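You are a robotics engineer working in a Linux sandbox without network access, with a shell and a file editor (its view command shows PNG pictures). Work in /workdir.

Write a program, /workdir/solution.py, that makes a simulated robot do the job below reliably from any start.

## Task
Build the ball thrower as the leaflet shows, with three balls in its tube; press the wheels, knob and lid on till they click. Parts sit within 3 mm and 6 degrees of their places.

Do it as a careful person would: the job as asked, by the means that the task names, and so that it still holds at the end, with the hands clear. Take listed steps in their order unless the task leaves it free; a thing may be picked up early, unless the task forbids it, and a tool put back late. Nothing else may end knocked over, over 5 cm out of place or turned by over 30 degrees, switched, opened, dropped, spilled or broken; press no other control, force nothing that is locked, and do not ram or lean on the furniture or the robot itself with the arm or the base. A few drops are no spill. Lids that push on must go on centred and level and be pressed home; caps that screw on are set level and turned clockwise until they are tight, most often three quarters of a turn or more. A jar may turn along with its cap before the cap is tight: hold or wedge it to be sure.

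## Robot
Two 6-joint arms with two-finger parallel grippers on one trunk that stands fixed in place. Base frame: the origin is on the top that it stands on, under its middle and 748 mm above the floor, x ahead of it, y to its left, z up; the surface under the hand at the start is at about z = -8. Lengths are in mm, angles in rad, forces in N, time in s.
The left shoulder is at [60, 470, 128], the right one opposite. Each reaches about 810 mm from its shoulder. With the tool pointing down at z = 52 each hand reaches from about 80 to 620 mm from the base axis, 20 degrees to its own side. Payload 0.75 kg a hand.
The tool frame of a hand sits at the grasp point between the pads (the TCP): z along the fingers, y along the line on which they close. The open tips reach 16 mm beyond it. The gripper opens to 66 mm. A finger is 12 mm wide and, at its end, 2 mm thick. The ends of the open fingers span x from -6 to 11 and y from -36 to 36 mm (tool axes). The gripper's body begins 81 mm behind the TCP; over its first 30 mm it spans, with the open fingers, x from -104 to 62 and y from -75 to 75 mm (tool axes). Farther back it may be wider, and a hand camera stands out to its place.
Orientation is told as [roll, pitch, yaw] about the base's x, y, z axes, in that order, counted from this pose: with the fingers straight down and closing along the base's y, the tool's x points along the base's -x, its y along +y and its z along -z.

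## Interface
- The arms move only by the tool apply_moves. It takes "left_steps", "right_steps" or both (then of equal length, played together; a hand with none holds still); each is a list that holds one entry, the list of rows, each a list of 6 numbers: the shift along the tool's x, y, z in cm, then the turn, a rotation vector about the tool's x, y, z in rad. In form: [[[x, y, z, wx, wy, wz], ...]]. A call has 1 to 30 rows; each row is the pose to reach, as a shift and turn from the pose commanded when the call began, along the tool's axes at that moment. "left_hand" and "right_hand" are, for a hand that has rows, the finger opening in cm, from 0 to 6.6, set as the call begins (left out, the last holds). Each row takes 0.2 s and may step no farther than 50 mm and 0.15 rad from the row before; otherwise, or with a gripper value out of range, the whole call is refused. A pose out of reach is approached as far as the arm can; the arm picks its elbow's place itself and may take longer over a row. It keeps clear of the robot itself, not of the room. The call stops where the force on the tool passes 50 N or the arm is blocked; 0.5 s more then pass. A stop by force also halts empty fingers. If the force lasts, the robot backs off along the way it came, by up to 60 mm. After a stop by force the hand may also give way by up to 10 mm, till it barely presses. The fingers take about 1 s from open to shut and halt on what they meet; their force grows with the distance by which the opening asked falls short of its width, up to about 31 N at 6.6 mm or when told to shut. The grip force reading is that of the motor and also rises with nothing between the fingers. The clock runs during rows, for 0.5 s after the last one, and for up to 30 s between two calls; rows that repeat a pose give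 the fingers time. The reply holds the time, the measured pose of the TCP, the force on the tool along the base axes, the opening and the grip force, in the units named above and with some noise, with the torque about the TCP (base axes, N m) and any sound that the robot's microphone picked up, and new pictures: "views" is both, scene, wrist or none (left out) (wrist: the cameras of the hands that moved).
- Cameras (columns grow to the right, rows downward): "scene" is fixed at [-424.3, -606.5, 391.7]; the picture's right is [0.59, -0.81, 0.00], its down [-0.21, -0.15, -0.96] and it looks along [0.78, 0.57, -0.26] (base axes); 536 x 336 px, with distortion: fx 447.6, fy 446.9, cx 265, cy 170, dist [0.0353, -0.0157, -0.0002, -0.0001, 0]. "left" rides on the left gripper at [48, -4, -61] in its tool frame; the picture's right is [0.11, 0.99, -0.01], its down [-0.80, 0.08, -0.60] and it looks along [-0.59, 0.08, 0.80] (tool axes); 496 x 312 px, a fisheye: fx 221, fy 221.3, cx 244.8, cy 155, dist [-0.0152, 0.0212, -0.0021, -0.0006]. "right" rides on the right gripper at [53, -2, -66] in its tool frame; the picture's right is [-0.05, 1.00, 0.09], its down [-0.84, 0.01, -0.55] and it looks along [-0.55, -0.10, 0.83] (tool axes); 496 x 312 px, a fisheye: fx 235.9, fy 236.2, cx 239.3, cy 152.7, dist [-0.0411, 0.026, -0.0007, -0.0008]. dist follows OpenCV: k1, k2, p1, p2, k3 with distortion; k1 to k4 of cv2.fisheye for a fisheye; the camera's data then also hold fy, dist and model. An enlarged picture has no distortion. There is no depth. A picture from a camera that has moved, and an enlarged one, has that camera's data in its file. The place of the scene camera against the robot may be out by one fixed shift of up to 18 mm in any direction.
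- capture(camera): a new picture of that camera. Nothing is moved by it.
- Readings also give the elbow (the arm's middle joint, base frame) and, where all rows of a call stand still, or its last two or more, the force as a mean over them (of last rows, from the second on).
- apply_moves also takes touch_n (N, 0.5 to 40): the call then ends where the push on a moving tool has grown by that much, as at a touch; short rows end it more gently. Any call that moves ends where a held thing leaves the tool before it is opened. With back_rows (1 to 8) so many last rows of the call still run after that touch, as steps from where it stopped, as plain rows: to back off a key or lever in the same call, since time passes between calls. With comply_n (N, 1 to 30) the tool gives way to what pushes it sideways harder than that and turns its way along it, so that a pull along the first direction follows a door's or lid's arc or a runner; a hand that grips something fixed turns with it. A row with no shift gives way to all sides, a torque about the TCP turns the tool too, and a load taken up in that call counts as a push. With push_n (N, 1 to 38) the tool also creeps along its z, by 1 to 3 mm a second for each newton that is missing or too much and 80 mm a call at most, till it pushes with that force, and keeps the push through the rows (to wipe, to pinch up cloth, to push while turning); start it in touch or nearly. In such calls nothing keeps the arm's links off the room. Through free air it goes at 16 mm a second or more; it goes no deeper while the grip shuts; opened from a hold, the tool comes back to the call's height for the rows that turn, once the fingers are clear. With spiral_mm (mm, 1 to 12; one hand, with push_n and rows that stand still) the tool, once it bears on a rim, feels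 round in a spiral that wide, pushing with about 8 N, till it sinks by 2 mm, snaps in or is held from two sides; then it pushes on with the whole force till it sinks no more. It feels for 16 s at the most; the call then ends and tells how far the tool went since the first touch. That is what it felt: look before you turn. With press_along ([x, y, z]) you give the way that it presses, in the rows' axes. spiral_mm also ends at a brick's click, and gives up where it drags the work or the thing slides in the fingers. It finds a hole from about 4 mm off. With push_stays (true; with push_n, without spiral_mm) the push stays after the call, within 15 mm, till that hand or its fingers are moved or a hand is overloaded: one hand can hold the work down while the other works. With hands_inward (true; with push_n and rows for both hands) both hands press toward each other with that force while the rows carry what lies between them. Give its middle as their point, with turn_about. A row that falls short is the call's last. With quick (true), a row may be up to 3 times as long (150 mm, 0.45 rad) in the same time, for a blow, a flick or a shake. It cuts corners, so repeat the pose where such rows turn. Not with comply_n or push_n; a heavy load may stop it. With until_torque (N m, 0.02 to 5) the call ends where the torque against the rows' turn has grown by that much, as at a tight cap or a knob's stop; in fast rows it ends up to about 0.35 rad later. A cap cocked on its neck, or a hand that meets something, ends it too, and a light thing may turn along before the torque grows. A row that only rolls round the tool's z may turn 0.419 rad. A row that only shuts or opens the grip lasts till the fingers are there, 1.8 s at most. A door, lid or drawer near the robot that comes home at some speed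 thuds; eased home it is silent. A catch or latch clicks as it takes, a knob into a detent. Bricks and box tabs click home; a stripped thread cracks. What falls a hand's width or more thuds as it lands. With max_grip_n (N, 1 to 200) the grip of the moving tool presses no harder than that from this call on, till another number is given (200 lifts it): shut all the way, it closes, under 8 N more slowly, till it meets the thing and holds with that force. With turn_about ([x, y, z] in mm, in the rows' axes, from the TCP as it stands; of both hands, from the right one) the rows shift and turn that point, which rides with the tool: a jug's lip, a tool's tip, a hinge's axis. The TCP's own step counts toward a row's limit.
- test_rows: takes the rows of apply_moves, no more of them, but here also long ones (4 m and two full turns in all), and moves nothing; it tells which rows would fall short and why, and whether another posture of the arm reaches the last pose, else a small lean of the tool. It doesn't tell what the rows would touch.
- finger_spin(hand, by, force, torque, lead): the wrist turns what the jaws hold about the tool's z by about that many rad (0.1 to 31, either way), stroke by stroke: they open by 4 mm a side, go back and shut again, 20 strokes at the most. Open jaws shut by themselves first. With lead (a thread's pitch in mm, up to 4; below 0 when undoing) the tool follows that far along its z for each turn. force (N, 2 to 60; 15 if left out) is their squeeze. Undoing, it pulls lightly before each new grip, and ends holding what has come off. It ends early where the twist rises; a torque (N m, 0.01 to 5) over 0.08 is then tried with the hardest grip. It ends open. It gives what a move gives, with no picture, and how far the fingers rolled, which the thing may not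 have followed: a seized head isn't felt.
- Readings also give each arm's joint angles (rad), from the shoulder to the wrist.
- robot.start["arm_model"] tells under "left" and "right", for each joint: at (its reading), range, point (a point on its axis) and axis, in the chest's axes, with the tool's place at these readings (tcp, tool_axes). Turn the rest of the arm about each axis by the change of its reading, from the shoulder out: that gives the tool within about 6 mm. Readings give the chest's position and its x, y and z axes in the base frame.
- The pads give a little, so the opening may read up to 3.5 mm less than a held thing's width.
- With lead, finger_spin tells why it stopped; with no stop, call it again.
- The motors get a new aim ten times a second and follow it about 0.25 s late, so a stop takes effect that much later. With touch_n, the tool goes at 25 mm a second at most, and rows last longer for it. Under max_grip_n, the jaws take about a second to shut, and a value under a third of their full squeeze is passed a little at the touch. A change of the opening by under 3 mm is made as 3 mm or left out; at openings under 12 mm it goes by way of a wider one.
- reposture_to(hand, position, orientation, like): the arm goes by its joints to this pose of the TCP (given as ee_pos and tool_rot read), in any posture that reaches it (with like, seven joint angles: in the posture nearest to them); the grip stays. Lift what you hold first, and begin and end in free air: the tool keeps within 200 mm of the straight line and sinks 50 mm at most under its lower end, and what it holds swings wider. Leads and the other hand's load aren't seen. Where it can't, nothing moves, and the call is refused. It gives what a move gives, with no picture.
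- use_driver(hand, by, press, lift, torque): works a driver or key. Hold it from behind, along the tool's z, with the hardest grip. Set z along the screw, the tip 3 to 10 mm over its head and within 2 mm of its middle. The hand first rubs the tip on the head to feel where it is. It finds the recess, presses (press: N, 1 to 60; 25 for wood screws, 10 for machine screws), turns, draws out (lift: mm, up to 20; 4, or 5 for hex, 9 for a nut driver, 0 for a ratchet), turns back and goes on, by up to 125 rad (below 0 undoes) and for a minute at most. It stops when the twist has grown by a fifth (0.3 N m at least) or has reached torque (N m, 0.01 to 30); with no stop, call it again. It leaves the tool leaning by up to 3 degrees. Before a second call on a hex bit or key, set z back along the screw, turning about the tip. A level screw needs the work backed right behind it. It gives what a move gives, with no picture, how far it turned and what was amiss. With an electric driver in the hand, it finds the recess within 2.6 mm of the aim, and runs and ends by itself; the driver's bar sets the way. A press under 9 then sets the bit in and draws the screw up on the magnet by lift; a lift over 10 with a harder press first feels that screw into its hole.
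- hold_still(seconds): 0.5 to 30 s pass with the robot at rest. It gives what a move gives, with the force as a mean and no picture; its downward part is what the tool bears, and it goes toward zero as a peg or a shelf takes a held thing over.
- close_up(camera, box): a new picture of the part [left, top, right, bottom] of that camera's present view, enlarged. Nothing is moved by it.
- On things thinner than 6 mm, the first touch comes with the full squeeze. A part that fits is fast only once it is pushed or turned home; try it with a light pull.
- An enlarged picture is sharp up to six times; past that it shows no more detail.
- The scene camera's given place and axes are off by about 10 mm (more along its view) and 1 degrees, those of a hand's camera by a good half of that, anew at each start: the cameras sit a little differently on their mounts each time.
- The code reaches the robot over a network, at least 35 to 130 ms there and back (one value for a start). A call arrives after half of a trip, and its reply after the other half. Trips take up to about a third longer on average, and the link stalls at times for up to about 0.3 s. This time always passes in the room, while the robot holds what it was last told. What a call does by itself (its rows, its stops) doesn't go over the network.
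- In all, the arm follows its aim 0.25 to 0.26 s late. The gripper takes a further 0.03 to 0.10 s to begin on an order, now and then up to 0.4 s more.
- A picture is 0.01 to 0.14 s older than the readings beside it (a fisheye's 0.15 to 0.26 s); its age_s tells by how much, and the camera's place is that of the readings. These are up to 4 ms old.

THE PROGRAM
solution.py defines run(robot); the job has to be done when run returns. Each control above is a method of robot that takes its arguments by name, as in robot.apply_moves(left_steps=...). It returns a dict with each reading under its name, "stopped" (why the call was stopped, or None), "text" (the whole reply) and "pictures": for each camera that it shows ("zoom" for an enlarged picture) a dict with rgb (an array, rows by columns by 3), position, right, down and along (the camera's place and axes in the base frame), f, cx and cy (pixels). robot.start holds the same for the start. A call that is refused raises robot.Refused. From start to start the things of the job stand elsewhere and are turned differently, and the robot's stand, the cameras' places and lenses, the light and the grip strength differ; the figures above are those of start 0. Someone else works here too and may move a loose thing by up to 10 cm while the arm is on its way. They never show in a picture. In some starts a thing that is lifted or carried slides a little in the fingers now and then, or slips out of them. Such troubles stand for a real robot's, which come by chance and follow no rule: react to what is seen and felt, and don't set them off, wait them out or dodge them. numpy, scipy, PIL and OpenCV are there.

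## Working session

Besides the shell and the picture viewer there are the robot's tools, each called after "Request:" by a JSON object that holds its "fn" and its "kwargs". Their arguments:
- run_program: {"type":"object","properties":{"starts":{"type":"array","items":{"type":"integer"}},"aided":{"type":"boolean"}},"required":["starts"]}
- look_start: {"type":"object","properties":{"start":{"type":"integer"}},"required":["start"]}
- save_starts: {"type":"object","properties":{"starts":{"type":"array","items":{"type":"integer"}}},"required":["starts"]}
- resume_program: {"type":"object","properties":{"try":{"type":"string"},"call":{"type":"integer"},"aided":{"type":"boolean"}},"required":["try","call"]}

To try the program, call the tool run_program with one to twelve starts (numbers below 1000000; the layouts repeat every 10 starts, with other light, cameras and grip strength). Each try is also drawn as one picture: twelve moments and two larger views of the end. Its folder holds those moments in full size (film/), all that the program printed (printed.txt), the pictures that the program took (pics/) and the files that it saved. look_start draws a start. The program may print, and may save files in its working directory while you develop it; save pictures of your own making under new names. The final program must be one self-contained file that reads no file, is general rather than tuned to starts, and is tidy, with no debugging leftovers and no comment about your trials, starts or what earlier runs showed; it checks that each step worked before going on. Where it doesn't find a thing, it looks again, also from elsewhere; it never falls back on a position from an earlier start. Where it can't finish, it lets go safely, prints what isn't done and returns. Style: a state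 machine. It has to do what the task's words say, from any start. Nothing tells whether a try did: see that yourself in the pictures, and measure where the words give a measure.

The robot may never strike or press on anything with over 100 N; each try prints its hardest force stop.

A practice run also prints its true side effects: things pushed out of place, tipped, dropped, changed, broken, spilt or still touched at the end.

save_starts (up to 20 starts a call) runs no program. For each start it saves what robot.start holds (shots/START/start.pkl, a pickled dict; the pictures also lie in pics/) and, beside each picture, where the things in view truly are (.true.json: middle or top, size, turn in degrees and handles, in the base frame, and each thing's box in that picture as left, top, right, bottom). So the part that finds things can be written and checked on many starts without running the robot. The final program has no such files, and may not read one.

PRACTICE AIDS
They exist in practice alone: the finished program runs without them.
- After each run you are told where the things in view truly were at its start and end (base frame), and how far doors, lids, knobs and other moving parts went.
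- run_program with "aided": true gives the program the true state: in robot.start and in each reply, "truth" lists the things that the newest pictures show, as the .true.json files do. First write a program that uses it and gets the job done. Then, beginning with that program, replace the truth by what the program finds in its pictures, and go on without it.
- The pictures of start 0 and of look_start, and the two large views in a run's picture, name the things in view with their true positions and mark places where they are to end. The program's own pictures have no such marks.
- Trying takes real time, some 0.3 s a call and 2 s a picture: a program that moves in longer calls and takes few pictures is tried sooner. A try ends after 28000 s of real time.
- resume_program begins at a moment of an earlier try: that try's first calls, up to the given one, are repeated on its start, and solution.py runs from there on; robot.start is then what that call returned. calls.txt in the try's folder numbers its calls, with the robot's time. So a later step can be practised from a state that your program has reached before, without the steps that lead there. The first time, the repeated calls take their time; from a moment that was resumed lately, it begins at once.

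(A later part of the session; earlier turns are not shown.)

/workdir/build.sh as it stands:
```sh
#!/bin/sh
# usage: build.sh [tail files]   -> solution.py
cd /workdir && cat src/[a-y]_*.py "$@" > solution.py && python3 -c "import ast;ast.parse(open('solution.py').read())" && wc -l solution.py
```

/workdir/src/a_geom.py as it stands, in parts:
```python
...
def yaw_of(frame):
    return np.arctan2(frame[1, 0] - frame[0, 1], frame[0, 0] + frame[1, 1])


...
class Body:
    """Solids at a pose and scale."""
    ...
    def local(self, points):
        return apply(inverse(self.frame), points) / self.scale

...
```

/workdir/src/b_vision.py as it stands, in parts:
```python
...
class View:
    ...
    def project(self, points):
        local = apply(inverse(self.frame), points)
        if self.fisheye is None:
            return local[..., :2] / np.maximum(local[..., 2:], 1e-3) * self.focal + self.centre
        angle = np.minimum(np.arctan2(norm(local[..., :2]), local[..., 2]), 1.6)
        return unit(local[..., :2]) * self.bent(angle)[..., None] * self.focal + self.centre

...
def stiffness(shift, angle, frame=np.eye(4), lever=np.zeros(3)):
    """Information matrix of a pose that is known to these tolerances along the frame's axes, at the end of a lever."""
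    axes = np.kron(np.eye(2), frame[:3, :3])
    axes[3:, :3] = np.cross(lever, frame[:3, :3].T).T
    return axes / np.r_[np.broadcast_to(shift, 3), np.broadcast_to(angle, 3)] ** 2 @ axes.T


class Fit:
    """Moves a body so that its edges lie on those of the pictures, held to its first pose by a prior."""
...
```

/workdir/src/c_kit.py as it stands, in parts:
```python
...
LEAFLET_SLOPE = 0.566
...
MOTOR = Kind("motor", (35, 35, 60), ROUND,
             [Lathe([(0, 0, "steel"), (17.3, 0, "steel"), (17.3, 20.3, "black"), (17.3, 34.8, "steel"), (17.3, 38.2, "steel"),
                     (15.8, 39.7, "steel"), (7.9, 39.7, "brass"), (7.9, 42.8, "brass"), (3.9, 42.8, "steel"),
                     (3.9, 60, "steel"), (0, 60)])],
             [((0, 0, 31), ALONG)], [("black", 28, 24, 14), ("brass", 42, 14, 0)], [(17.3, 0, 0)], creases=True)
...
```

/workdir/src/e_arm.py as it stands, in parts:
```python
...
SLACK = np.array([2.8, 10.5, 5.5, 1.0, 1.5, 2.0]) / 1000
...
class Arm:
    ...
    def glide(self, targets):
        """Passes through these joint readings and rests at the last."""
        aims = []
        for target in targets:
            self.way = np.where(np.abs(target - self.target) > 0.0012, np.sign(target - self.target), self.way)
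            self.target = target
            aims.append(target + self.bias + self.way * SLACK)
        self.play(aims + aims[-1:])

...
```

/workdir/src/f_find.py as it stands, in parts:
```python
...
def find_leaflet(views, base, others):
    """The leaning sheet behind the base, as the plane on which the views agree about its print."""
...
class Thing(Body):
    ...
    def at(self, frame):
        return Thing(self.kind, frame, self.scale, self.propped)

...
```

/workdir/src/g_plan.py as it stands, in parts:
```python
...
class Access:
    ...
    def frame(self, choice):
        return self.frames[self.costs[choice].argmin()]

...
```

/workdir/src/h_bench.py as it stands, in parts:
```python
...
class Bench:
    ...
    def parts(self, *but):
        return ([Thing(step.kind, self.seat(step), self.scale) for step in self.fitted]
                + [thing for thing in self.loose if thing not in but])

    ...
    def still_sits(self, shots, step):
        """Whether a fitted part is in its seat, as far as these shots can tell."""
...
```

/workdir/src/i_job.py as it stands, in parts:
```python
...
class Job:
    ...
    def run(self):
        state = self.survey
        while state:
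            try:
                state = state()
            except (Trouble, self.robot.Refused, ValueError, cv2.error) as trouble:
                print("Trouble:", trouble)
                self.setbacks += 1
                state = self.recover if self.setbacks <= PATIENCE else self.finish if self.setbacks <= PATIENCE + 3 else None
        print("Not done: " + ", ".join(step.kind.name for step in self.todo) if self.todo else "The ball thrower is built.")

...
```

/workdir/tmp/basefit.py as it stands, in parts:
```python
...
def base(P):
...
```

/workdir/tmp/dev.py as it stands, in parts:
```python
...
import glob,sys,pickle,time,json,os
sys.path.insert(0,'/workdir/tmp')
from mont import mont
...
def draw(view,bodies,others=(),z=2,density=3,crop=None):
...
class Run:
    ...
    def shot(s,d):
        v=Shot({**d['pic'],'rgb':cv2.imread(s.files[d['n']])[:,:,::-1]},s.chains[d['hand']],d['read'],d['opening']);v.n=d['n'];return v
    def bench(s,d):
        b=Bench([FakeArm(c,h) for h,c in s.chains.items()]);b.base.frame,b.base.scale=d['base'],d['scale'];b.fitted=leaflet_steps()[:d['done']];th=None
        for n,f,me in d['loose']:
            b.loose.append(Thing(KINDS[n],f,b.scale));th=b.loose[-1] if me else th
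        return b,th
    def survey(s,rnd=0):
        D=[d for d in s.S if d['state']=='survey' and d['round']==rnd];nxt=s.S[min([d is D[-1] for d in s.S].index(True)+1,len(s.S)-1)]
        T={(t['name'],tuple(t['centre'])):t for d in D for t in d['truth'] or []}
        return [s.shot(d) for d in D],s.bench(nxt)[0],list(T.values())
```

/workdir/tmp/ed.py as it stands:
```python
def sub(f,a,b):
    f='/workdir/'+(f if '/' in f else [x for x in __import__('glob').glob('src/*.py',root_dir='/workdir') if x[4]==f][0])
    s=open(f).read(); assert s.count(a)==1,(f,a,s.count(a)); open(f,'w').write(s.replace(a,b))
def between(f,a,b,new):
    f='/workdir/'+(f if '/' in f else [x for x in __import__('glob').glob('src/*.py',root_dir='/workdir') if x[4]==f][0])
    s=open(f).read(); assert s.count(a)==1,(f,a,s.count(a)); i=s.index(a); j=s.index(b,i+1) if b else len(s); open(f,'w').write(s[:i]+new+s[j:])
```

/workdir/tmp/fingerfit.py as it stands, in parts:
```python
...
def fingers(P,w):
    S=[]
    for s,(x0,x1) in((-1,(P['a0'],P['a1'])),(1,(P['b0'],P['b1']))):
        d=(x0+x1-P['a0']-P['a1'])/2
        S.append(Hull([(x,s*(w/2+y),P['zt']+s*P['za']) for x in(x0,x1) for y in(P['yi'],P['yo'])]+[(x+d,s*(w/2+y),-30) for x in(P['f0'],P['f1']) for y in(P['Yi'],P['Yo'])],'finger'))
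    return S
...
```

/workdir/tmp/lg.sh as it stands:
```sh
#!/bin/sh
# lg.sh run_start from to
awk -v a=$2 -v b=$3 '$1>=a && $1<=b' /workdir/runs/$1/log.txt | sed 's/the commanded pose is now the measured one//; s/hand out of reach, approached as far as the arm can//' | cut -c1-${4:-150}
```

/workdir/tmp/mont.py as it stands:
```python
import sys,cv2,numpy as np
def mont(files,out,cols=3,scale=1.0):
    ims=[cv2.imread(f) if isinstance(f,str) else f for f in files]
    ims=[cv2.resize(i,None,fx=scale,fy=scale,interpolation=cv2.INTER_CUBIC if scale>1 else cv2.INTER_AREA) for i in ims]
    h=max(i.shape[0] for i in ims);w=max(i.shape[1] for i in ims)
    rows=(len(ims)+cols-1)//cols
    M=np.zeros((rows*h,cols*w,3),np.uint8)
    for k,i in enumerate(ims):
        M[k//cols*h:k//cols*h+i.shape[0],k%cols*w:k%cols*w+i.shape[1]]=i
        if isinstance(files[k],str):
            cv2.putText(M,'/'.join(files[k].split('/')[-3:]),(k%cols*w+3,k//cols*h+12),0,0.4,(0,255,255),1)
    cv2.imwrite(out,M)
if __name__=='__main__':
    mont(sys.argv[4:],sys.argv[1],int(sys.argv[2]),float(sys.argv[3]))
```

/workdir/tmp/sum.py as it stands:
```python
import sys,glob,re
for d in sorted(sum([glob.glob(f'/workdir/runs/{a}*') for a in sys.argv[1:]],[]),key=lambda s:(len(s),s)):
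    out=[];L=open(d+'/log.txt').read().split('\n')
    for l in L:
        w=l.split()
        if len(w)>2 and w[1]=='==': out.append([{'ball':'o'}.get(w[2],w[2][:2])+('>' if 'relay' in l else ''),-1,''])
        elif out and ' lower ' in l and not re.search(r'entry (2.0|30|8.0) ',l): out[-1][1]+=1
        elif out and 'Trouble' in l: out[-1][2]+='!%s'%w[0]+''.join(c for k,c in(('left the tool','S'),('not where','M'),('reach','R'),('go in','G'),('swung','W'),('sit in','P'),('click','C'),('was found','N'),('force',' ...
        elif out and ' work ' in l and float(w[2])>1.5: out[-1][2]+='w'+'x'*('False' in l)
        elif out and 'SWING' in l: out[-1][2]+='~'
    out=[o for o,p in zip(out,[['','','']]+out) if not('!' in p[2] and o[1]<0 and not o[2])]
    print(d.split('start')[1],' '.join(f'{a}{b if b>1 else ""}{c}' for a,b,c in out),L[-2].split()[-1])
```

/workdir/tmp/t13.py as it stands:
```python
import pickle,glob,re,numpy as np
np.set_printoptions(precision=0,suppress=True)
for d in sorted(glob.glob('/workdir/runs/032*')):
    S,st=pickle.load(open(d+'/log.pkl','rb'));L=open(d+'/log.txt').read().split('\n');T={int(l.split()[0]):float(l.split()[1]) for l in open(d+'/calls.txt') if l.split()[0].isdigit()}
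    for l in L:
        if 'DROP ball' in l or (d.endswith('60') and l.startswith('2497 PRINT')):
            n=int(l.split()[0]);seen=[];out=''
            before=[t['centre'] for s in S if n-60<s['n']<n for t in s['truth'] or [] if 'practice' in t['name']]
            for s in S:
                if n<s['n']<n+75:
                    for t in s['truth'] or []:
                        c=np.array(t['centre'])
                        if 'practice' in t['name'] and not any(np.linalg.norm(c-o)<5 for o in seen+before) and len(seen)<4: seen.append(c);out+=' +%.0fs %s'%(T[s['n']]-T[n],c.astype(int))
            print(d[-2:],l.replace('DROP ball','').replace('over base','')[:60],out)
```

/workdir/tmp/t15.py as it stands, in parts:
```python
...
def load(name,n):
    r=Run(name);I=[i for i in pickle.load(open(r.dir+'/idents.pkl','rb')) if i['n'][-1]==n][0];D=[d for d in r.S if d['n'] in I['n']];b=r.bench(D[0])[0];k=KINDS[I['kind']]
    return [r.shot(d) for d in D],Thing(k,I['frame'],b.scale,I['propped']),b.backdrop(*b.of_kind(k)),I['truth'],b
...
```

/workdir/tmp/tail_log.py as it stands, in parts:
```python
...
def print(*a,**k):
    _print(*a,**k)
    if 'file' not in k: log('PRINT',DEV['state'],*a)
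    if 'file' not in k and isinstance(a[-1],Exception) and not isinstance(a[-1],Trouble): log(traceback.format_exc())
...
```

```bash
cd /workdir && cat > /tmp/e.py <<'EOF'
import sys;sys.path.insert(0,'/workdir/tmp')
from ed import *
sub('e',"""        aims = []
        for target in targets:
            self.way = np.where(np.abs(target - self.target) > 0.0012, np.sign(target - self.target), self.way)
            self.target = target
            aims.append(target + self.bias + self.way * SLACK)
""","""        aims, mark, self.target = [], self.target, targets[-1]
        for target in targets:
            moved = np.abs(target - mark) > 0.0012
            self.way, mark = np.where(moved, np.sign(target - mark), self.way), np.where(moved, target, mark)
            aims.append(target + self.bias + self.way * SLACK)
""")
EOF
python3 /tmp/e.py; cd tmp; cat > t14.py <<'EOF'
from dev import *
from multiprocessing import Pool
def one(name):
    r=Run(name);out=[]
    for rnd in sorted({d['round'] for d in r.S if d['state']=='survey'})[1:]:
        shots,b,T=r.survey(rnd)
        out.append('%d:'%len(b.fitted)+','.join(st.kind.name for st in b.fitted if not (st.kind is MOTOR and len(b.fitted)>4) and not b.still_sits(shots,st)))
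    return name+' '+' '.join(out)
if __name__=='__main__':
    for l in Pool(2).imap(one,[d.split('/')[-1] for a in sys.argv[1:] for d in sorted(glob.glob('/workdir/runs/'+a+'*'))]): print(l,flush=True)
EOF
time python3 t14.py 032 018
```

```text
032_start60 0: 0: 2: 5: 10: 11: 12: 12: 12: 12: 12: 12: 12:
032_start61 2: 10: 12: 13: 13: 13:
032_start62 0: 2: 2: 10: 12: 12: 12: 12: 12: 12: 12: 12: 12:
032_start63 2: 2: 10: 12: 12: 12: 12: 12: 12: 12: 12: 12:
032_start64 2: 5: 10: 12: 12: 12: 12: 12: 12:
032_start65 2: 10: 10: 12: 12: 12: 12: 12: 12:
032_start66 2: 10: 12: 12: 12: 12: 12: 12: 12:
032_start67 2: 10: 12: 12: 12: 12: 12: 12:
032_start68 2: 10: 11: 11: 11: 11: 11:
032_start69 2: 8:wheel 10: 12: 12:wheel 12: 12: 12:wheel 12: 12:
018_start46 10: 10: 10: 10: 10:
018_start50 8: 8:
018_start51 3:
018_start52 8: 8: 8: 8: 8:
018_start53 5: 5: 5: 5: 5:
018_start54 5:
018_start55 5: 10: 10: 10: 10: 10:
018_start57 
018_start58 3:
018_start59 10:
real	1m45.809s
user	3m21.837s
sys	0m0.635s
```

```bash
cd /workdir; ./build.sh tmp/tail_log.py tmp/tail_drop.py
```

```text
2013 solution.py
```

Request:
{"fn": "run_program", "kwargs": {"starts": [70,71,72,73,74,75,76,77], "aided": true}}

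```text
start 70: the program ran to its end; ended at 4737 s after 3157 calls; force stops 0; side effects: bt motor1 on the floor; picture: runs/034_start70/film.png
truly, at the start (base frame, mm): thrower base middle [305.0, 43.0, 60.0], turned -91.0 degrees; white ball chute middle [82.0, 229.0, 13.0], turned -42.0 degrees; wheel motor middle [155.0, -180.0, 24.0], turned -113.0 degrees; wheel motor middle [172.0, -280.0, 24.0], turned -99.0 degrees; orange ramp middle [189.0, 434.0, 21.0], turned 17.0 degrees; red wheel guard middle [493.0, -216.0, 39.0], turned -19.0 degrees; battery pack middle [387.0, -252.0, 20.0], turned -168.0 degrees; clear feed tube middle [263.0, 400.0, 62.0], turned -96.0 degrees; yellow practice ball middle [414.0, 379.0, 22.0], turned 27.0 degrees; yellow practice ball middle [405.0, 338.0, 24.0], turned 119.0 degrees; yellow practice ball middle [382.0, 274.0, 24.0], turned -115.0 degrees; green throwing wheel middle [273.0, -229.0, 2.0], turned -109.0 degrees; green throwing wheel middle [392.0, -186.0, 2.0], turned -106.0 degrees; white speed knob middle [171.0, 237.0, 3.0], turned -53.0 degrees; blue tube lid middle [247.0, 286.0, 2.0], turned -75.0 degrees; leaflet middle [563.0, 123.0, 117.0], turned -96.0 degrees
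truly, at the end (base frame, mm): thrower base middle [305.0, 43.0, 60.0], turned -91.0 degrees; white ball chute middle [305.0, 32.0, 45.0], turned -91.0 degrees; wheel motor middle [354.0, -1.0, 56.0], turned 171.0 degrees; orange ramp middle [303.0, -66.0, 53.0], turned -92.0 degrees; red wheel guard middle [305.0, 0.0, 71.0], turned 89.0 degrees; battery pack middle [233.0, 140.0, 52.0], turned -91.0 degrees; clear feed tube middle [308.0, 137.0, 177.0], turned 37.0 degrees; yellow practice ball middle [309.0, 137.0, 171.0], turned -17.0 degrees; yellow practice ball middle [306.0, 137.0, 129.0], turned 153.0 degrees; yellow practice ball middle [306.0, 136.0, 214.0], turned -174.0 degrees; green throwing wheel middle [354.0, -1.0, 81.0], turned -95.0 degrees; green throwing wheel middle [392.0, -186.0, 2.0], turned -106.0 degrees; white speed knob middle [233.0, 66.0, 39.0], turned -159.0 degrees; blue tube lid middle [308.0, 137.0, 242.0], turned 40.0 degrees; ball holder middle [403.0, 338.0, -1.0], turned -110.0 degrees

start 71: the program ran to its end; ended at 4076 s after 2642 calls; force stops 0; side effects: none; picture: runs/034_start71/film.png
truly, at the start (base frame, mm): thrower base middle [342.0, 44.0, 62.0], turned -88.0 degrees; white ball chute middle [174.0, 281.0, 16.0], turned -94.0 degrees; wheel motor middle [184.0, -56.0, 27.0], turned -82.0 degrees; wheel motor middle [199.0, -125.0, 27.0], turned -107.0 degrees; orange ramp middle [458.0, -252.0, 24.0], turned -96.0 degrees; red wheel guard middle [543.0, -209.0, 42.0], turned -2.0 degrees; battery pack middle [96.0, 317.0, 23.0], turned -64.0 degrees; clear feed tube middle [260.0, 420.0, 64.0], turned -107.0 degrees; yellow practice ball middle [386.0, 379.0, 28.0], turned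 -98.0 degrees; yellow practice ball middle [376.0, 310.0, 28.0], turned -101.0 degrees; yellow practice ball middle [367.0, 241.0, 28.0], turned 136.0 degrees; green throwing wheel middle [316.0, -179.0, 5.0], turned -124.0 degrees; green throwing wheel middle [390.0, -149.0, 5.0], turned -76.0 degrees; white speed knob middle [280.0, 263.0, 6.0], turned -99.0 degrees; blue tube lid middle [285.0, 329.0, 6.0], turned -93.0 degrees; ball holder middle [376.0, 310.0, 3.0], turned -98.0 degrees
truly, at the end (base frame, mm): thrower base middle [342.0, 44.0, 62.0], turned -88.0 degrees; white ball chute middle [342.0, 33.0, 48.0], turned -89.0 degrees; wheel motor middle [393.0, 4.0, 59.0], turned -17.0 degrees; wheel motor middle [294.0, 1.0, 59.0], turned 14.0 degrees; orange ramp middle [345.0, -63.0, 56.0], turned -88.0 degrees; red wheel guard middle [343.0, 3.0, 73.0], turned 92.0 degrees; battery pack middle [266.0, 136.0, 55.0], turned 92.0 degrees; clear feed tube middle [339.0, 137.0, 177.0], turned 178.0 degrees; yellow practice ball middle [339.0, 135.0, 130.0], turned -112.0 degrees; yellow practice ball middle [339.0, 135.0, 214.0], turned -115.0 degrees; yellow practice ball middle [340.0, 138.0, 172.0], turned -124.0 degrees; green throwing wheel middle [393.0, 4.0, 83.0], turned -105.0 degrees; green throwing wheel middle [294.0, 1.0, 83.0], turned 30.0 degrees; white speed knob middle [270.0, 63.0, 42.0], turned -81.0 degrees; blue tube lid middle [339.0, 136.0, 241.0], turned -9.0 degrees; ball holder middle [374.0, 309.0, 3.0], turned -98.0 degrees

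start 72: the program ran to its end; ended at 3318 s after 2066 calls; force stops 0; side effects: bt ball0 on the floor; picture: runs/034_start72/film.png
truly, at the start (base frame, mm): thrower base middle [319.0, 36.0, 58.0], turned -95.0 degrees; white ball chute middle [118.0, 221.0, 16.0], turned -92.0 degrees; wheel motor middle [271.0, 410.0, 26.0], turned -74.0 degrees; wheel motor middle [194.0, -258.0, 26.0], turned -91.0 degrees; orange ramp middle [316.0, -275.0, 23.0], turned -106.0 degrees; red wheel guard middle [427.0, -271.0, 39.0], turned 15.0 degrees; battery pack middle [192.0, -167.0, 22.0], turned -68.0 degrees; clear feed tube middle [357.0, 355.0, 59.0], turned -119.0 degrees; yellow practice ball middle [476.0, 339.0, 26.0], turned 75.0 degrees; yellow practice ball middle [465.0, 271.0, 26.0], turned -99.0 degrees; yellow practice ball middle [454.0, 204.0, 26.0], turned -149.0 degrees; green throwing wheel middle [260.0, -203.0, 6.0], turned -106.0 degrees; green throwing wheel middle [339.0, -218.0, 6.0], turned -106.0 degrees; white speed knob middle [252.0, 221.0, 7.0], turned -112.0 degrees; blue tube lid middle [314.0, 273.0, 6.0], turned -70.0 degrees; leaflet middle [621.0, -37.0, 127.0], turned -93.0 degrees
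truly, at the end (base frame, mm): thrower base middle [319.0, 36.0, 58.0], turned -95.0 degrees; white ball chute middle [319.0, 25.0, 45.0], turned 85.0 degrees; wheel motor middle [271.0, 1.0, 55.0], turned -93.0 degrees; wheel motor middle [360.0, -7.0, 55.0], turned -155.0 degrees; orange ramp middle [311.0, -61.0, 52.0], turned -95.0 degrees; red wheel guard middle [316.0, -2.0, 68.0], turned -95.0 degrees; battery pack middle [261.0, 127.0, 51.0], turned 85.0 degrees; clear feed tube middle [139.0, -202.0, 59.0], turned -15.0 degrees; yellow practice ball middle [2419.0, -1829.0, -723.0], turned -86.0 degrees; yellow practice ball middle [499.0, 251.0, 26.0], turned -107.0 degrees; yellow practice ball middle [465.0, 192.0, 26.0], turned 147.0 degrees; green throwing wheel middle [360.0, -7.0, 77.0], turned 114.0 degrees; green throwing wheel middle [271.0, 1.0, 77.0], turned -141.0 degrees; white speed knob middle [256.0, 60.0, 40.0], turned -60.0 degrees; blue tube lid middle [298.0, 252.0, 6.0], turned -70.0 degrees; ball holder middle [499.0, 251.0, 4.0], turned -120.0 degrees

start 73: the program ran to its end; ended at 4363 s after 2671 calls; force stops 0; side effects: bt ball1 on the floor; picture: runs/034_start73/film.png
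truly, at the start (base frame, mm): thrower base middle [292.0, 4.0, 53.0], turned -108.0 degrees; white ball chute middle [88.0, 235.0, 13.0], turned -44.0 degrees; wheel motor middle [91.0, -49.0, 23.0], turned -69.0 degrees; wheel motor middle [111.0, -222.0, 23.0], turned -111.0 degrees; orange ramp middle [373.0, -265.0, 20.0], turned -76.0 degrees; red wheel guard middle [436.0, -295.0, 35.0], turned -2.0 degrees; battery pack middle [112.0, 345.0, 19.0], turned -118.0 degrees; clear feed tube middle [200.0, 370.0, 55.0], turned -98.0 degrees; yellow practice ball middle [382.0, 368.0, 24.0], turned 24.0 degrees; yellow practice ball middle [363.0, 301.0, 24.0], turned 94.0 degrees; yellow practice ball middle [344.0, 234.0, 24.0], turned 176.0 degrees; green throwing wheel middle [205.0, -190.0, 3.0], turned -121.0 degrees; green throwing wheel middle [287.0, -228.0, 3.0], turned -139.0 degrees; white speed knob middle [211.0, 221.0, 4.0], turned -48.0 degrees; blue tube lid middle [244.0, 302.0, 3.0], turned -77.0 degrees; ball holder middle [363.0, 301.0, 2.0], turned -106.0 degrees
truly, at the end (base frame, mm): thrower base middle [292.0, 4.0, 53.0], turned -108.0 degrees; white ball chute middle [289.0, -5.0, 41.0], turned 72.0 degrees; wheel motor middle [239.0, -18.0, 50.0], turned 138.0 degrees; wheel motor middle [321.0, -45.0, 50.0], turned 156.0 degrees; orange ramp middle [263.0, -85.0, 48.0], turned -108.0 degrees; red wheel guard middle [281.0, -31.0, 63.0], turned -108.0 degrees; battery pack middle [257.0, 103.0, 47.0], turned -108.0 degrees; clear feed tube middle [318.0, 81.0, 155.0], turned -131.0 degrees; yellow practice ball middle [319.0, 81.0, 113.0], turned -4.0 degrees; yellow practice ball middle [317.0, 82.0, 150.0], turned -122.0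 degrees; green throwing wheel middle [239.0, -18.0, 72.0], turned 162.0 degrees; green throwing wheel middle [321.0, -45.0, 72.0], turned -172.0 degrees; white speed knob middle [238.0, 42.0, 36.0], turned -82.0 degrees; blue tube lid middle [318.0, 81.0, 211.0], turned -34.0 degrees; ball holder middle [363.0, 301.0, 2.0], turned -106.0 degrees

start 74: the program ran to its end; ended at 2201 s after 1547 calls; force stops 0; side effects: none; picture: runs/034_start74/film.png
truly, at the start (base frame, mm): thrower base middle [374.0, 82.0, 57.0], turned -84.0 degrees; white ball chute middle [267.0, 309.0, 14.0], turned -99.0 degrees; wheel motor middle [165.0, -57.0, 24.0], turned -66.0 degrees; wheel motor middle [356.0, -214.0, 24.0], turned -66.0 degrees; orange ramp middle [162.0, 345.0, 21.0], turned -169.0 degrees; red wheel guard middle [485.0, -167.0, 38.0], turned 23.0 degrees; battery pack middle [433.0, -218.0, 20.0], turned -6.0 degrees; clear feed tube middle [271.0, 449.0, 59.0], turned -108.0 degrees; yellow practice ball middle [457.0, 481.0, 23.0], turned 22.0 degrees; yellow practice ball middle [440.0, 408.0, 23.0], turned 51.0 degrees; yellow practice ball middle [423.0, 335.0, 23.0], turned -69.0 degrees; green throwing wheel middle [295.0, -122.0, 3.0], turned -83.0 degrees; green throwing wheel middle [370.0, -120.0, 3.0], turned -83.0 degrees; white speed knob middle [343.0, 361.0, 4.0], turned -82.0 degrees; blue tube lid middle [357.0, 284.0, 3.0], turned -102.0 degrees; leaflet middle [635.0, 88.0, 118.0], turned -83.0 degrees
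truly, at the end (base frame, mm): thrower base middle [374.0, 82.0, 57.0], turned -84.0 degrees; white ball chute middle [375.0, 71.0, 44.0], turned -85.0 degrees; wheel motor middle [425.0, 47.0, 54.0], turned 15.0 degrees; wheel motor middle [331.0, 37.0, 54.0], turned -62.0 degrees; orange ramp middle [384.0, -20.0, 51.0], turned -84.0 degrees; red wheel guard middle [378.0, 42.0, 68.0], turned -84.0 degrees; battery pack middle [295.0, 165.0, 50.0], turned -84.0 degrees; clear feed tube middle [365.0, 170.0, 168.0], turned -147.0 degrees; yellow practice ball middle [366.0, 170.0, 203.0], turned 7.0 degrees; yellow practice ball middle [366.0, 171.0, 123.0], turned 14.0 degrees; yellow practice ball middle [364.0, 169.0, 163.0], turned -97.0 degrees; green throwing wheel middle [425.0, 47.0, 78.0], turned -33.0 degrees; green throwing wheel middle [331.0, 37.0, 78.0], turned -108.0 degrees; white speed knob middle [304.0, 95.0, 38.0], turned -118.0 degrees; blue tube lid middle [365.0, 170.0, 229.0], turned -81.0 degrees; ball holder middle [438.0, 406.0, 0.0], turned -103.0 degrees

start 75: the program ran to its end; ended at 3713 s after 2795 calls; force stops 0; side effects: none; picture: runs/034_start75/film.png
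truly, at the start (base frame, mm): thrower base middle [368.0, 1.0, 54.0], turned -91.0 degrees; white ball chute middle [100.0, 135.0, 14.0], turned -93.0 degrees; wheel motor middle [199.0, -110.0, 24.0], turned -79.0 degrees; wheel motor middle [129.0, -229.0, 24.0], turned -112.0 degrees; orange ramp middle [163.0, 358.0, 21.0], turned 165.0 degrees; red wheel guard middle [405.0, -261.0, 36.0], turned -13.0 degrees; battery pack middle [262.0, -256.0, 20.0], turned 8.0 degrees; clear feed tube middle [259.0, 337.0, 56.0], turned -113.0 degrees; yellow practice ball middle [488.0, 315.0, 23.0], turned -109.0 degrees; yellow practice ball middle [465.0, 247.0, 23.0], turned -109.0 degrees; yellow practice ball middle [442.0, 179.0, 23.0], turned -50.0 degrees; green throwing wheel middle [152.0, -177.0, 4.0], turned -74.0 degrees; green throwing wheel middle [326.0, -193.0, 4.0], turned -65.0 degrees; white speed knob middle [184.0, 129.0, 5.0], turned -68.0 degrees; blue tube lid middle [323.0, 317.0, 4.0], turned -131.0 degrees; leaflet middle [593.0, -53.0, 136.0], turned -92.0 degrees
truly, at the end (base frame, mm): thrower base middle [368.0, 1.0, 54.0], turned -91.0 degrees; white ball chute middle [368.0, -7.0, 42.0], turned -91.0 degrees; wheel motor middle [324.0, -35.0, 51.0], turned -155.0 degrees; wheel motor middle [412.0, -36.0, 51.0], turned 172.0 degrees; orange ramp middle [367.0, -93.0, 49.0], turned -91.0 degrees; red wheel guard middle [368.0, -35.0, 64.0], turned 89.0 degrees; battery pack middle [305.0, 86.0, 48.0], turned 88.0 degrees; clear feed tube middle [370.0, 83.0, 156.0], turned -128.0 degrees; yellow practice ball middle [369.0, 83.0, 151.0], turned -56.0 degrees; yellow practice ball middle [371.0, 83.0, 188.0], turned -29.0 degrees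; yellow practice ball middle [371.0, 83.0, 114.0], turned 17.0 degrees; green throwing wheel middle [412.0, -36.0, 73.0], turned 22.0 degrees; green throwing wheel middle [324.0, -35.0, 73.0], turned -65.0 degrees; white speed knob middle [306.0, 21.0, 37.0], turned -132.0 degrees; blue tube lid middle [370.0, 83.0, 212.0], turned -100.0 degrees; ball holder middle [463.0, 249.0, 2.0], turned -108.0 degrees

start 76: the program ran to its end; ended at 3222 s after 2118 calls; force stops 0; side effects: bt ball1 on the floor; picture: runs/034_start76/film.png
truly, at the start (base frame, mm): thrower base middle [259.0, 22.0, 58.0], turned -89.0 degrees; white ball chute middle [186.0, 290.0, 16.0], turned -85.0 degrees; wheel motor middle [199.0, -140.0, 27.0], turned -118.0 degrees; wheel motor middle [66.0, -117.0, 27.0], turned -143.0 degrees; orange ramp middle [355.0, -255.0, 24.0], turned -70.0 degrees; red wheel guard middle [493.0, -188.0, 39.0], turned -40.0 degrees; battery pack middle [228.0, 399.0, 23.0], turned -60.0 degrees; clear feed tube middle [291.0, 381.0, 60.0], turned -72.0 degrees; yellow practice ball middle [400.0, 407.0, 27.0], turned -98.0 degrees; yellow practice ball middle [389.0, 334.0, 27.0], turned 172.0 degrees; yellow practice ball middle [379.0, 261.0, 27.0], turned -65.0 degrees; green throwing wheel middle [270.0, -173.0, 6.0], turned -111.0 degrees; green throwing wheel middle [360.0, -190.0, 6.0], turned -107.0 degrees; white speed knob middle [286.0, 225.0, 7.0], turned -102.0 degrees; blue tube lid middle [264.0, 295.0, 7.0], turned -95.0 degrees; ball holder middle [389.0, 334.0, 4.0], turned -98.0 degrees
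truly, at the end (base frame, mm): thrower base middle [259.0, 22.0, 58.0], turned -89.0 degrees; white ball chute middle [259.0, 12.0, 45.0], turned -89.0 degrees; wheel motor middle [214.0, -16.0, 55.0], turned -29.0 degrees; wheel motor middle [304.0, -15.0, 55.0], turned 128.0 degrees; orange ramp middle [260.0, -75.0, 52.0], turned -89.0 degrees; red wheel guard middle [259.0, -16.0, 68.0], turned -90.0 degrees; battery pack middle [191.0, 107.0, 51.0], turned -89.0 degrees; clear feed tube middle [258.0, 106.0, 164.0], turned -116.0 degrees; yellow practice ball middle [259.0, 108.0, 159.0], turned -156.0 degrees; yellow practice ball middle [440.0, 1266.0, -723.0], turned 107.0 degrees; yellow practice ball middle [258.0, 105.0, 120.0], turned -97.0 degrees; green throwing wheel middle [304.0, -15.0, 77.0], turned 130.0 degrees; green throwing wheel middle [214.0, -16.0, 77.0], turned -63.0 degrees; white speed knob middle [193.0, 41.0, 40.0], turned -146.0 degrees; blue tube lid middle [258.0, 106.0, 222.0], turned -140.0 degrees; ball holder middle [389.0, 334.0, 4.0], turned -98.0 degrees

start 77: the program ran to its end; ended at 4853 s after 5134 calls; force stops 0; side effects: bt ball1 is still touched; picture: runs/034_start77/film.png
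truly, at the start (base frame, mm): thrower base middle [361.0, 104.0, 63.0], turned -90.0 degrees; white ball chute middle [213.0, 353.0, 19.0], turned -59.0 degrees; wheel motor middle [151.0, 49.0, 30.0], turned -107.0 degrees; wheel motor middle [313.0, -209.0, 30.0], turned -128.0 degrees; orange ramp middle [418.0, -176.0, 27.0], turned -64.0 degrees; red wheel guard middle [497.0, -137.0, 43.0], turned 11.0 degrees; battery pack middle [269.0, 500.0, 26.0], turned -126.0 degrees; clear feed tube middle [304.0, 423.0, 65.0], turned -106.0 degrees; yellow practice ball middle [397.0, 452.0, 29.0], turned -74.0 degrees; yellow practice ball middle [418.0, 382.0, 29.0], turned -101.0 degrees; yellow practice ball middle [438.0, 312.0, 29.0], turned -119.0 degrees; green throwing wheel middle [320.0, -120.0, 8.0], turned -80.0 degrees; green throwing wheel middle [394.0, -92.0, 8.0], turned -79.0 degrees; white speed knob middle [335.0, 281.0, 9.0], turned -79.0 degrees; blue tube lid middle [301.0, 338.0, 9.0], turned -80.0 degrees; ball holder middle [418.0, 382.0, 6.0], turned -74.0 degrees
truly, at the end (base frame, mm): thrower base middle [361.0, 104.0, 63.0], turned -90.0 degrees; white ball chute middle [362.0, 93.0, 49.0], turned -90.0 degrees; wheel motor middle [408.0, 63.0, 60.0], turned -37.0 degrees; wheel motor middle [314.0, 64.0, 60.0], turned 21.0 degrees; orange ramp middle [361.0, 2.0, 57.0], turned -90.0 degrees; red wheel guard middle [362.0, 63.0, 73.0], turned 90.0 degrees; battery pack middle [291.0, 195.0, 56.0], turned -91.0 degrees; clear feed tube middle [362.0, 192.0, 173.0], turned -139.0 degrees; yellow practice ball middle [362.0, 193.0, 128.0], turned -121.0 degrees; yellow practice ball middle [159.0, 396.0, 19.0], turned -103.0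 degrees; yellow practice ball middle [363.0, 192.0, 168.0], turned -163.0 degrees; green throwing wheel middle [408.0, 63.0, 83.0], turned -51.0 degrees; green throwing wheel middle [314.0, 64.0, 83.0], turned -65.0 degrees; white speed knob middle [293.0, 124.0, 44.0], turned 18.0 degrees; blue tube lid middle [362.0, 192.0, 235.0], turned -100.0 degrees; ball holder middle [417.0, 382.0, 6.0], turned -74.0 degrees
```

```bash
cd /workdir; sed -i "s/        elif out and 'SWING' in l/        elif out and 'DROP' in l: out[-1][2]+='d'\n        elif out and 'SKIP' in l: out[-1][2]+='SKIP'\n        elif out and 'any more' in l: out[-1][2]+='AUDIT'+w[4]\n        elif out and 'SWING' in l/" tmp/sum.py; python3 tmp/sum.py 034; sed -i 's/032/034/' tmp/t13.py; python3 tmp/t13.py; grep -H "Trouble" runs/034_start*/log.txt | grep -v "left the tool\|was found" | sed 's/runs.034_start//; s/.log.txt//; s/PRINT //; s/Trouble: //' | cut -c1-130
```

```text
70 ch mod!168S!296 mo!507N!581N!730N!877NSKIP wh tu> ra> ra gu kn ba> ba> ba tud!1848S tu>~ tu o od!2155S o od!2370S o li!2606C li!2753C li!2917C li!3082CSKIP 4173
71 ch mod!167S mo mo3 wh wh rad!634S gu> ra> ra> ra gu knd!1022S kn ba> ba tud!1389S tu> tu!1564M tu o o o li!1979S li> li> li!2244C li!2406C li!2574CSKIP 3877
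72 chd!105S ch mo mo wh wh ra gu knd!684S kn>!788 kn> kn> kn> kn ba> bad!1205S ba> ba> ba tud!1489S tu> tu!1666M tu!1825M tu!1966MSKIP 3434
73 chd!103S mo mo wh wh ra> rad!564S ra> ra gu knd!863S kn ba> bad!1193S ba>!1296 ba> ba> ba~ tu od!1657S o od!1976S o!2220N!2290N!2430NSKIP li 4176
74 chd!105S ch2 mo mo wh wh ra> rad!664S ra> ra gu kn ba> ba~ tu o o o li 1930
75 ch!106S ch> ch>~ ch~~~ mo mo whd!522S wh> wh> wh2 wh ra>!1040S tu> ra> ra gud!1688S gu> gu knd!1938S kn> kn> kn2 ba tu o!2334 o o o li 3790
76 ch2 mo!201N mo wh whd!435S wh> wh> wh ra2 gu~ knd!856S kn> kn> kn> kn ba tu o o od!1487S!1627N!1769NSKIP li!1888M li 2965
77 ch!104S ch> ch> ch mo mo wh wh rad!679S ra> ra> ra37wxwxwx!1165G ra gud!1381S gu> gu knd!1623S kn> kn> kn ba tud!1971S!2051 od!2203S o o!3541!4153!4772SKIP lid!4893S li 5238
70 2153  [317 161 278]  [-115 12.0 266] 47 52  +19s [275 217  14]
70 2368  [284 182 277]  [-134 -18.7 266] 38 46  +24s [289 279  14]
73 1655  [362 302 237]  [-327 -26 261] 26 56  +21s [3307 2336 -727]
73 1974  [344 238 200]  [-255 -25 221] 21 48  +19s [320 146  13]
76 1485  [290 155 254]  [-139 30 268] 54 62  +18s [ 440 1266 -723]
77 2201  [429 378 75]  [-277 56 73] 5 56  +20s [161 395  19]
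70:296 choose there is no way to bring the motor to its place
70:2606 press the lid did not click
70:2753 press the lid did not click
70:2917 press the lid did not click
70:3082 press the lid did not click
71:1564 seat the base is not where it was
71:2244 press the lid did not click
71:2406 press the lid did not click
71:2574 press the lid did not click
72:788 grasp the fingers did not get round the knob
72:1666 seat the base is not where it was
72:1825 seat the base is not where it was
72:1966 seat the base is not where it was
73:1296 grasp the fingers did not get round the battery
75:2334 grasp the fingers did not get round the ball
76:1888 seat the base is not where it was
77:1165 seat the ramp does not go in
77:2051 choose there is no way to bring the tube to its place
77:3541 choose there is no way to bring the ball to its place
77:4153 choose there is no way to bring the ball to its place
77:4772 choose there is no way to bring the ball to its place
```

```bash
cd /workdir && tmp/lg.sh 034_start72 1660 1666 120; tmp/lg.sh 034_start76 1855 1888 120;  tmp/lg.sh 034_start75 2310 2334 120; cd tmp; python3 - <<'EOF'
from dev import *
ims=[]
for name,n in(('034_start72',1666),('034_start76',1888)):
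    r=Run(name);d=[d for d in r.S if d['n']==n][0];b,th=r.bench(d);v=r.shot(d);th.frame=v.fingers[0].frame@d['held']
    seen=Body(b.base.solids,b.base.frame,b.scale);fit=Fit([v],seen,stiffness((5,5,2),(.008,.008,.03)),b.parts(),(10,5,3,2));print(fit.share,fit.count,v.fingers[0].frame.round(2).tolist())
    ims.append(draw(v,[seen],b.parts(),density=5,z=1))
cv2.imwrite('o.png',np.hstack(ims))
for n in(70,71,72,77):
    r=Run('034_start%d'%n);print(n,[t for d in r.S for t in d['truth'] or [] if 'feed tube' in t['name']][-1])
EOF
```

```text
1661   fit tube [-.3 .3 .2] [1.2 -.6 -.0] 0.99 66 agree 0.58 [-1.4 -.9 .3] 0
1666   fit tube [.0 -.0 .1] [-.3 .1 .2] 0.95 81 agree 0.59 [1.7 -3.6 -.1] 0
1666   fit base [1.5 .8 -1.3] [1.9 -.4 3.2] 0.60 12 
1666 PRINT seat Trouble: the base is not where it was
1859  IDENT lid 4 0.85 [268 294 6.2] up [-.0 .0 1.0]  true [3.6 -1.2 -.8] 0
1859 == lid left  lean 0.12  t 2666
1864   match [-.3 -.2 -.2 -.0 .0 .0] 0.89
1867   fit lid [.1 -.2 -.1] [1.1 .5 -.1] 0.89 55 agree 0.86
1880   lower [.0 -.6 .4 -3.6] entry 14.6 F 2.1
1884   fit lid [-.2 -.4 .0] [-.5 -3.7 .0] 0.90 70 agree 0.84 [3.0 .0 -.8] 0
1888   fit lid [.0 -.0 .0] [.0 -.1 -.0] 0.84 57 agree 0.87 [3.2 -2.8 -1.2] 1
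1888   fit base [-2.3 .1 -1.6] [1.5 -1.4 -7.1] 0.85 35 
1888 PRINT seat Trouble: the base is not where it was
2312   lower [-.0 -.1 -1.2 3.3] entry 15.8 F 3.4
2314   fit tube [-.0 -.0 -.0] [-.0 -.3 .0] 0.60 29 agree 0.43 [-1.0 -1.1 .3] 1
2314   fit base [.1 -.0 .2] [.6 2.2 -1.6] 0.73 156 
2314   work 1.0 True above -1.0 [2.5 -3.8 2.5]
2314  SEATED tube tool [-.0 .2 1.1] base [-.0 .2 -1.0] [-4.9 -4.1 -.0]
2320   fit base [-.3 -.1 -.4] [2.4 .8 2.0] 0.78 153  [-.3 -1.8 .2] 1
2320   fit tube [.5 -.2 1.3] [-2.2 -.2 .2] 0.75 36 agree 0.27
2321 plan 6.0 1
2321 == ball left  lean 0.24  t 3331
2325   match [-.3 .4 -2.0 -.0 -.0 -.0] 0.84
2328   fit ball [.5 -.1 -.9] [.0 -.0 -.0] 1.00 38 agree 0.86
2334   lower [.6 -2.6 27 8.4] entry 25 F 10.1
2334 PRINT grasp Trouble: the fingers did not get round the ball
0.6 12 [[-0.52, 0.77, 0.38, 327.13], [0.62, 0.64, -0.45, 122.82], [-0.58, -0.0, -0.81, 260.25], [0.0, 0.0, 0.0, 1.0]]
0.8536585365853658 35 [[-0.49, 0.87, 0.05, 256.3], [0.86, 0.49, -0.1, 105.85], [-0.11, -0.0, -0.99, 272.54], [0.0, 0.0, 0.0, 1.0]]
70 {'name': 'clear feed tube', 'centre': [308.0, 137.0, 177.0], 'size': [52.0, 52.0, 139.0], 'yaw': 37.0, 'tilt': 180, 'foot_top_z': [108.0, 246.0]}
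71 {'name': 'clear feed tube', 'centre': [339.0, 137.0, 177.0], 'size': [51.0, 51.0, 136.0], 'yaw': 178.0, 'tilt': 180, 'foot_top_z': [109.0, 246.0]}
72 {'name': 'clear feed tube', 'centre': [139.0, -202.0, 59.0], 'size': [47.0, 47.0, 124.0], 'yaw': -15.0, 'tilt': 0, 'foot_top_z': [-2.0, 121.0]}
77 {'name': 'clear feed tube', 'centre': [362.0, 192.0, 173.0], 'size': [49.0, 49.0, 131.0], 'yaw': -139.0, 'tilt': 0, 'foot_top_z': [108.0, 239.0]}
```

View /workdir/tmp/o.png

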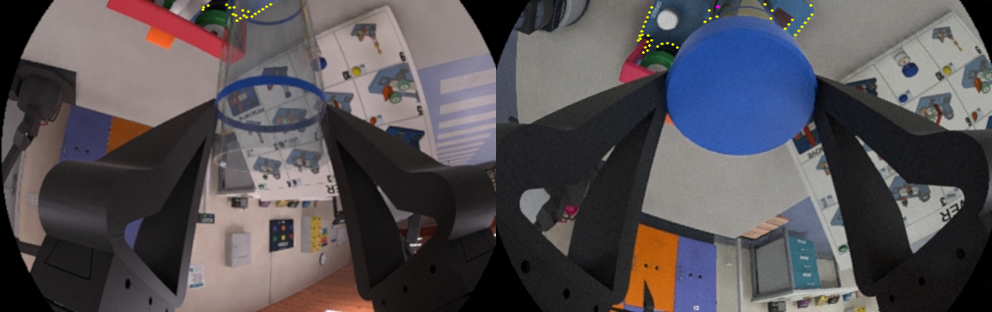

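```bash
cd /workdir/tmp; grep -H "DROP tube\|IDENT tube" ../runs/034_start*/log.txt | cut -c18-140; python3 - <<'EOF'
from t15 import *
ims=[]
for name in('034_start70','034_start71'):
    I=[i for i in pickle.load(open(f'/workdir/runs/{name}/idents.pkl','rb')) if i['kind']=='tube'][-1]
    views,s,others,t,b=load(name,I['n'][-1]);print(t,I['found'].round(2).tolist())
    th=s.at(I['found']);row=[]
    for v in views[:4]:
        c=v.project(th.middle);row.append(cv2.resize(cv2.getRectSubPix(v.rgb.astype(np.uint8)[:,:,::-1].copy(),(220,220),tuple(map(float,c))),(360,360),interpolation=cv2.INTER_CUBIC))
    ims.append(np.hstack(row))
cv2.imwrite('o.png',np.vstack(ims))
EOF
```

```text
70/log.txt:1846 DROP tube [139 170 111] over base [-118 -155 110] 6 21
70/log.txt:1936  IDENT tube 4 0.63 [-9.1 166 18.6] up [1.0 -.0 .0]  true [-3.1 -1.6 .6] 90
71/log.txt:1387 DROP tube [274 364 154] over base [-304 -54 151] 13 29
71/log.txt:1478  IDENT tube 4 0.58 [233 483 21] up [1.0 -.0 .0]  true [-2.6 2.6 -1.2] 90
71/log.txt:1672  IDENT tube 4 0.59 [88 205 64] up [.0 -.0 1.0]  true
72/log.txt:1487 DROP tube [347 278 147] over base [-255 3.4 157] 13 24
72/log.txt:1580  IDENT tube 4 0.63 [418 379 21] up [1.0 .0 -.0]  true [3.2 1.0 -.2] 90
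72/log.txt:1788  IDENT tube 4 0.57 [139 -197 61] up [.0 .0 1.0]  true [2.0 .9 2.0] 0
72/log.txt:1929  IDENT tube 4 0.56 [140 -199 61] up [.0 .0 1.0]  true [2.1 1.4 2.0] 0
77/log.txt:1969 DROP tube [372 191 152] over base [-88 3.3 151] 24 24
77/log.txt:2051  IDENT tube 2 0.35 [425 199 38] up [1.0 -.0 -.2] propped true [77 8.1 -145] 14
77/log.txt:2138  IDENT tube 4 0.21 [418 204 55] up [.6 .1 .8] propped true [56 12.1 -118] 0
77/log.txt:2155  IDENT tube 4 0.36 [371 190 174] up [-.0 .0 1.0]  true [8.7 -2.2 1.1] 0
{'name': 'clear feed tube', 'centre': [-6.0, 168.0, 18.0], 'size': [52.0, 52.0, 139.0], 'yaw': -88.0, 'tilt': 90, 'foot_top_z': [-16.0, 52.0]} [[-0.0, 0.03, 1.0, -78.24], [-0.0, -1.0, 0.03, 164.3], [1.0, -0.0, 0.0, 18.49], [0.0, 0.0, 0.0, 1.0]]
None [[0.5, 0.87, -0.0, 88.51], [-0.87, 0.5, 0.0, 204.3], [0.0, -0.0, 1.0, -3.68], [0.0, 0.0, 0.0, 1.0]]
```

View /workdir/tmp/o.png

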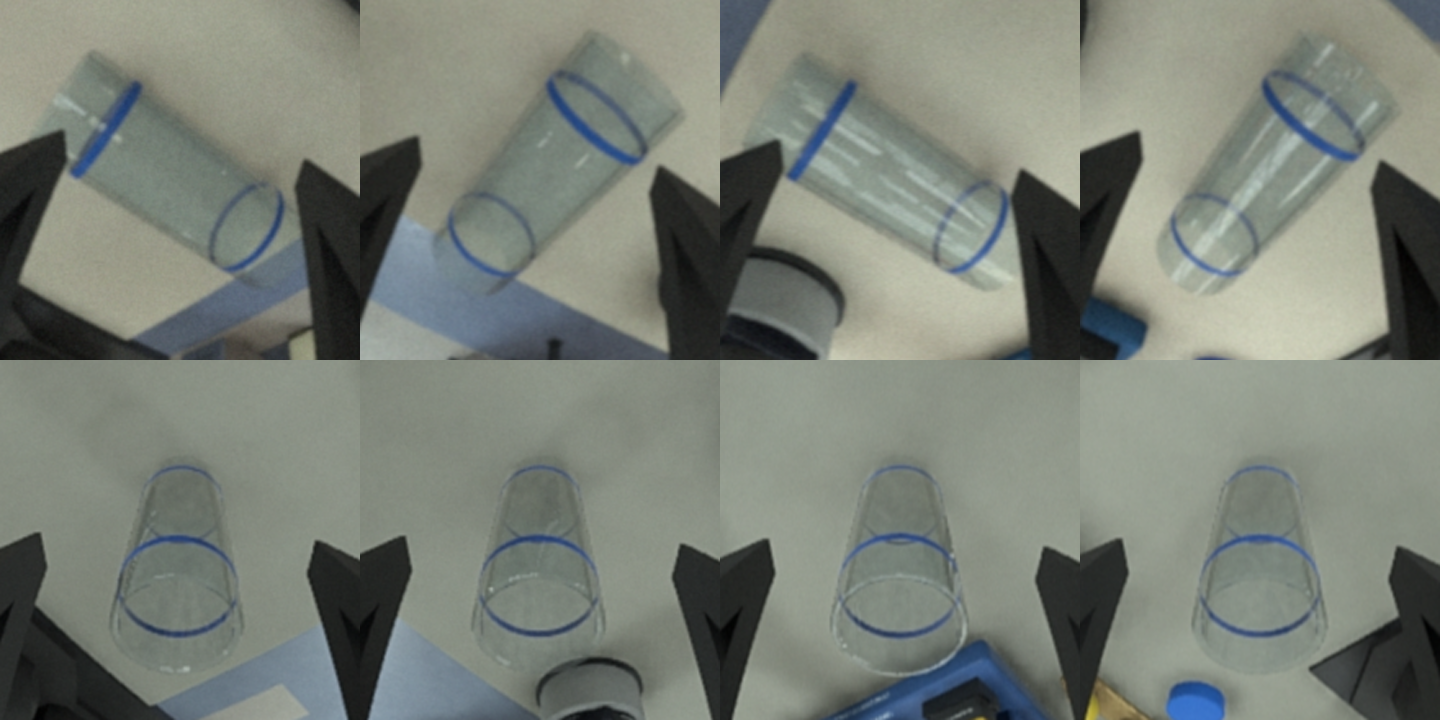

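```bash
cd /workdir/tmp; cat > t18.py <<'EOF'
from dev import *
from multiprocessing import Pool
def one(name):
    r=Run(name);shots,b,T=r.survey(0);t=[t for t in T if 'leaflet' in t['name']][0];L=find_leaflet(shots,b.block,b.parts());c=L.solids[0].corners
    m=L.local(np.array(t['centre']));w=max(t['size'][:2])
    return '%s s%.2f size %s z%s yaw err %.1f  spare ends %.0f %.0f  front %.0f'%(name[-2:],b.scale,t['size'],t['foot_top_z'],np.degrees(yaw_of(L.frame))-t['yaw']-90,m[1]-w/2-c[:,1].min(),c[:,1].max()-m[1]-w/2,m[0]+8-m[2]*LEAFLET_SLOPE)
if __name__=='__main__':
    for l in Pool(2).imap(one,[d.split('/')[-1] for a in sys.argv[1:] for d in sorted(glob.glob('/workdir/runs/'+a+'*'))]): print(l.replace('.0,',',').replace('.0]',']'),flush=True)
EOF
python3 t18.py 032 034_start75; python3 - <<'EOF'
import pickle
for n in(71,72):
    I=[i for i in pickle.load(open(f'/workdir/runs/034_start{n}/idents.pkl','rb')) if i['kind']=='tube'][0];print(n,I['found'][:3,2].round(2))
EOF
```

```text
60 s1.07 size [395, 181, 249] z[-8, 242] yaw err 2.6  spare ends 57 39  front 32
61 s1.05 size [441, 202, 279] z[-4, 275] yaw err -1.6  spare ends 75 -34  front 37
62 s0.95 size [411, 189, 260] z[-2, 257] yaw err -0.4  spare ends 15 12  front 29
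63 s0.93 size [390, 179, 246] z[-5, 241] yaw err 1.6  spare ends 26 9  front 27
64 s1.01 size [391, 179, 247] z[-6, 241] yaw err -3.6  spare ends 69 2  front 29
65 s0.93 size [443, 203, 280] z[-4, 276] yaw err -1.4  spare ends 54 -70  front 31
66 s0.95 size [424, 194, 268] z[-2, 265] yaw err -1.2  spare ends 55 -40  front 31
71 [ 0.3  -0.95  0.  ]
72 [ 0.64  0.77 -0.  ]multiprocessing.pool.RemoteTraceback: 
"""
Traceback (most recent call last):
  File "/workdir/tmp/t18.py", line 4, in one
    r=Run(name);shots,b,T=r.survey(0);t=[t for t in T if 'leaflet' in t['name']][0];L=find_leaflet(shots,b.block,b.parts());c=L.solids[0].corners
                                        ~~~~~~~~~~~~~~~~~~~~~~~~~~~~~~~~~~~~~~~~^^^
IndexError: list index out of range
"""

The above exception was the direct cause of the following exception:

Traceback (most recent call last):
  File "/workdir/tmp/t18.py", line 8, in <module>
    for l in Pool(2).imap(one,[d.split('/')[-1] for a in sys.argv[1:] for d in sorted(glob.glob('/workdir/runs/'+a+'*'))]): print(l.replace('.0,',',').replace('.0]',']'),flush=True)
             ~~~~~~~~~~~~^^^^^^^^^^^^^^^^^^^^^^^^^^^^^^^^^^^^^^^^^^^^^^^^^^^^^^^^^^^^^^^^^^^^^^^^^^^^^^^^^^^^^^^^^^^^^^^^^
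IndexError: list index out of range
```

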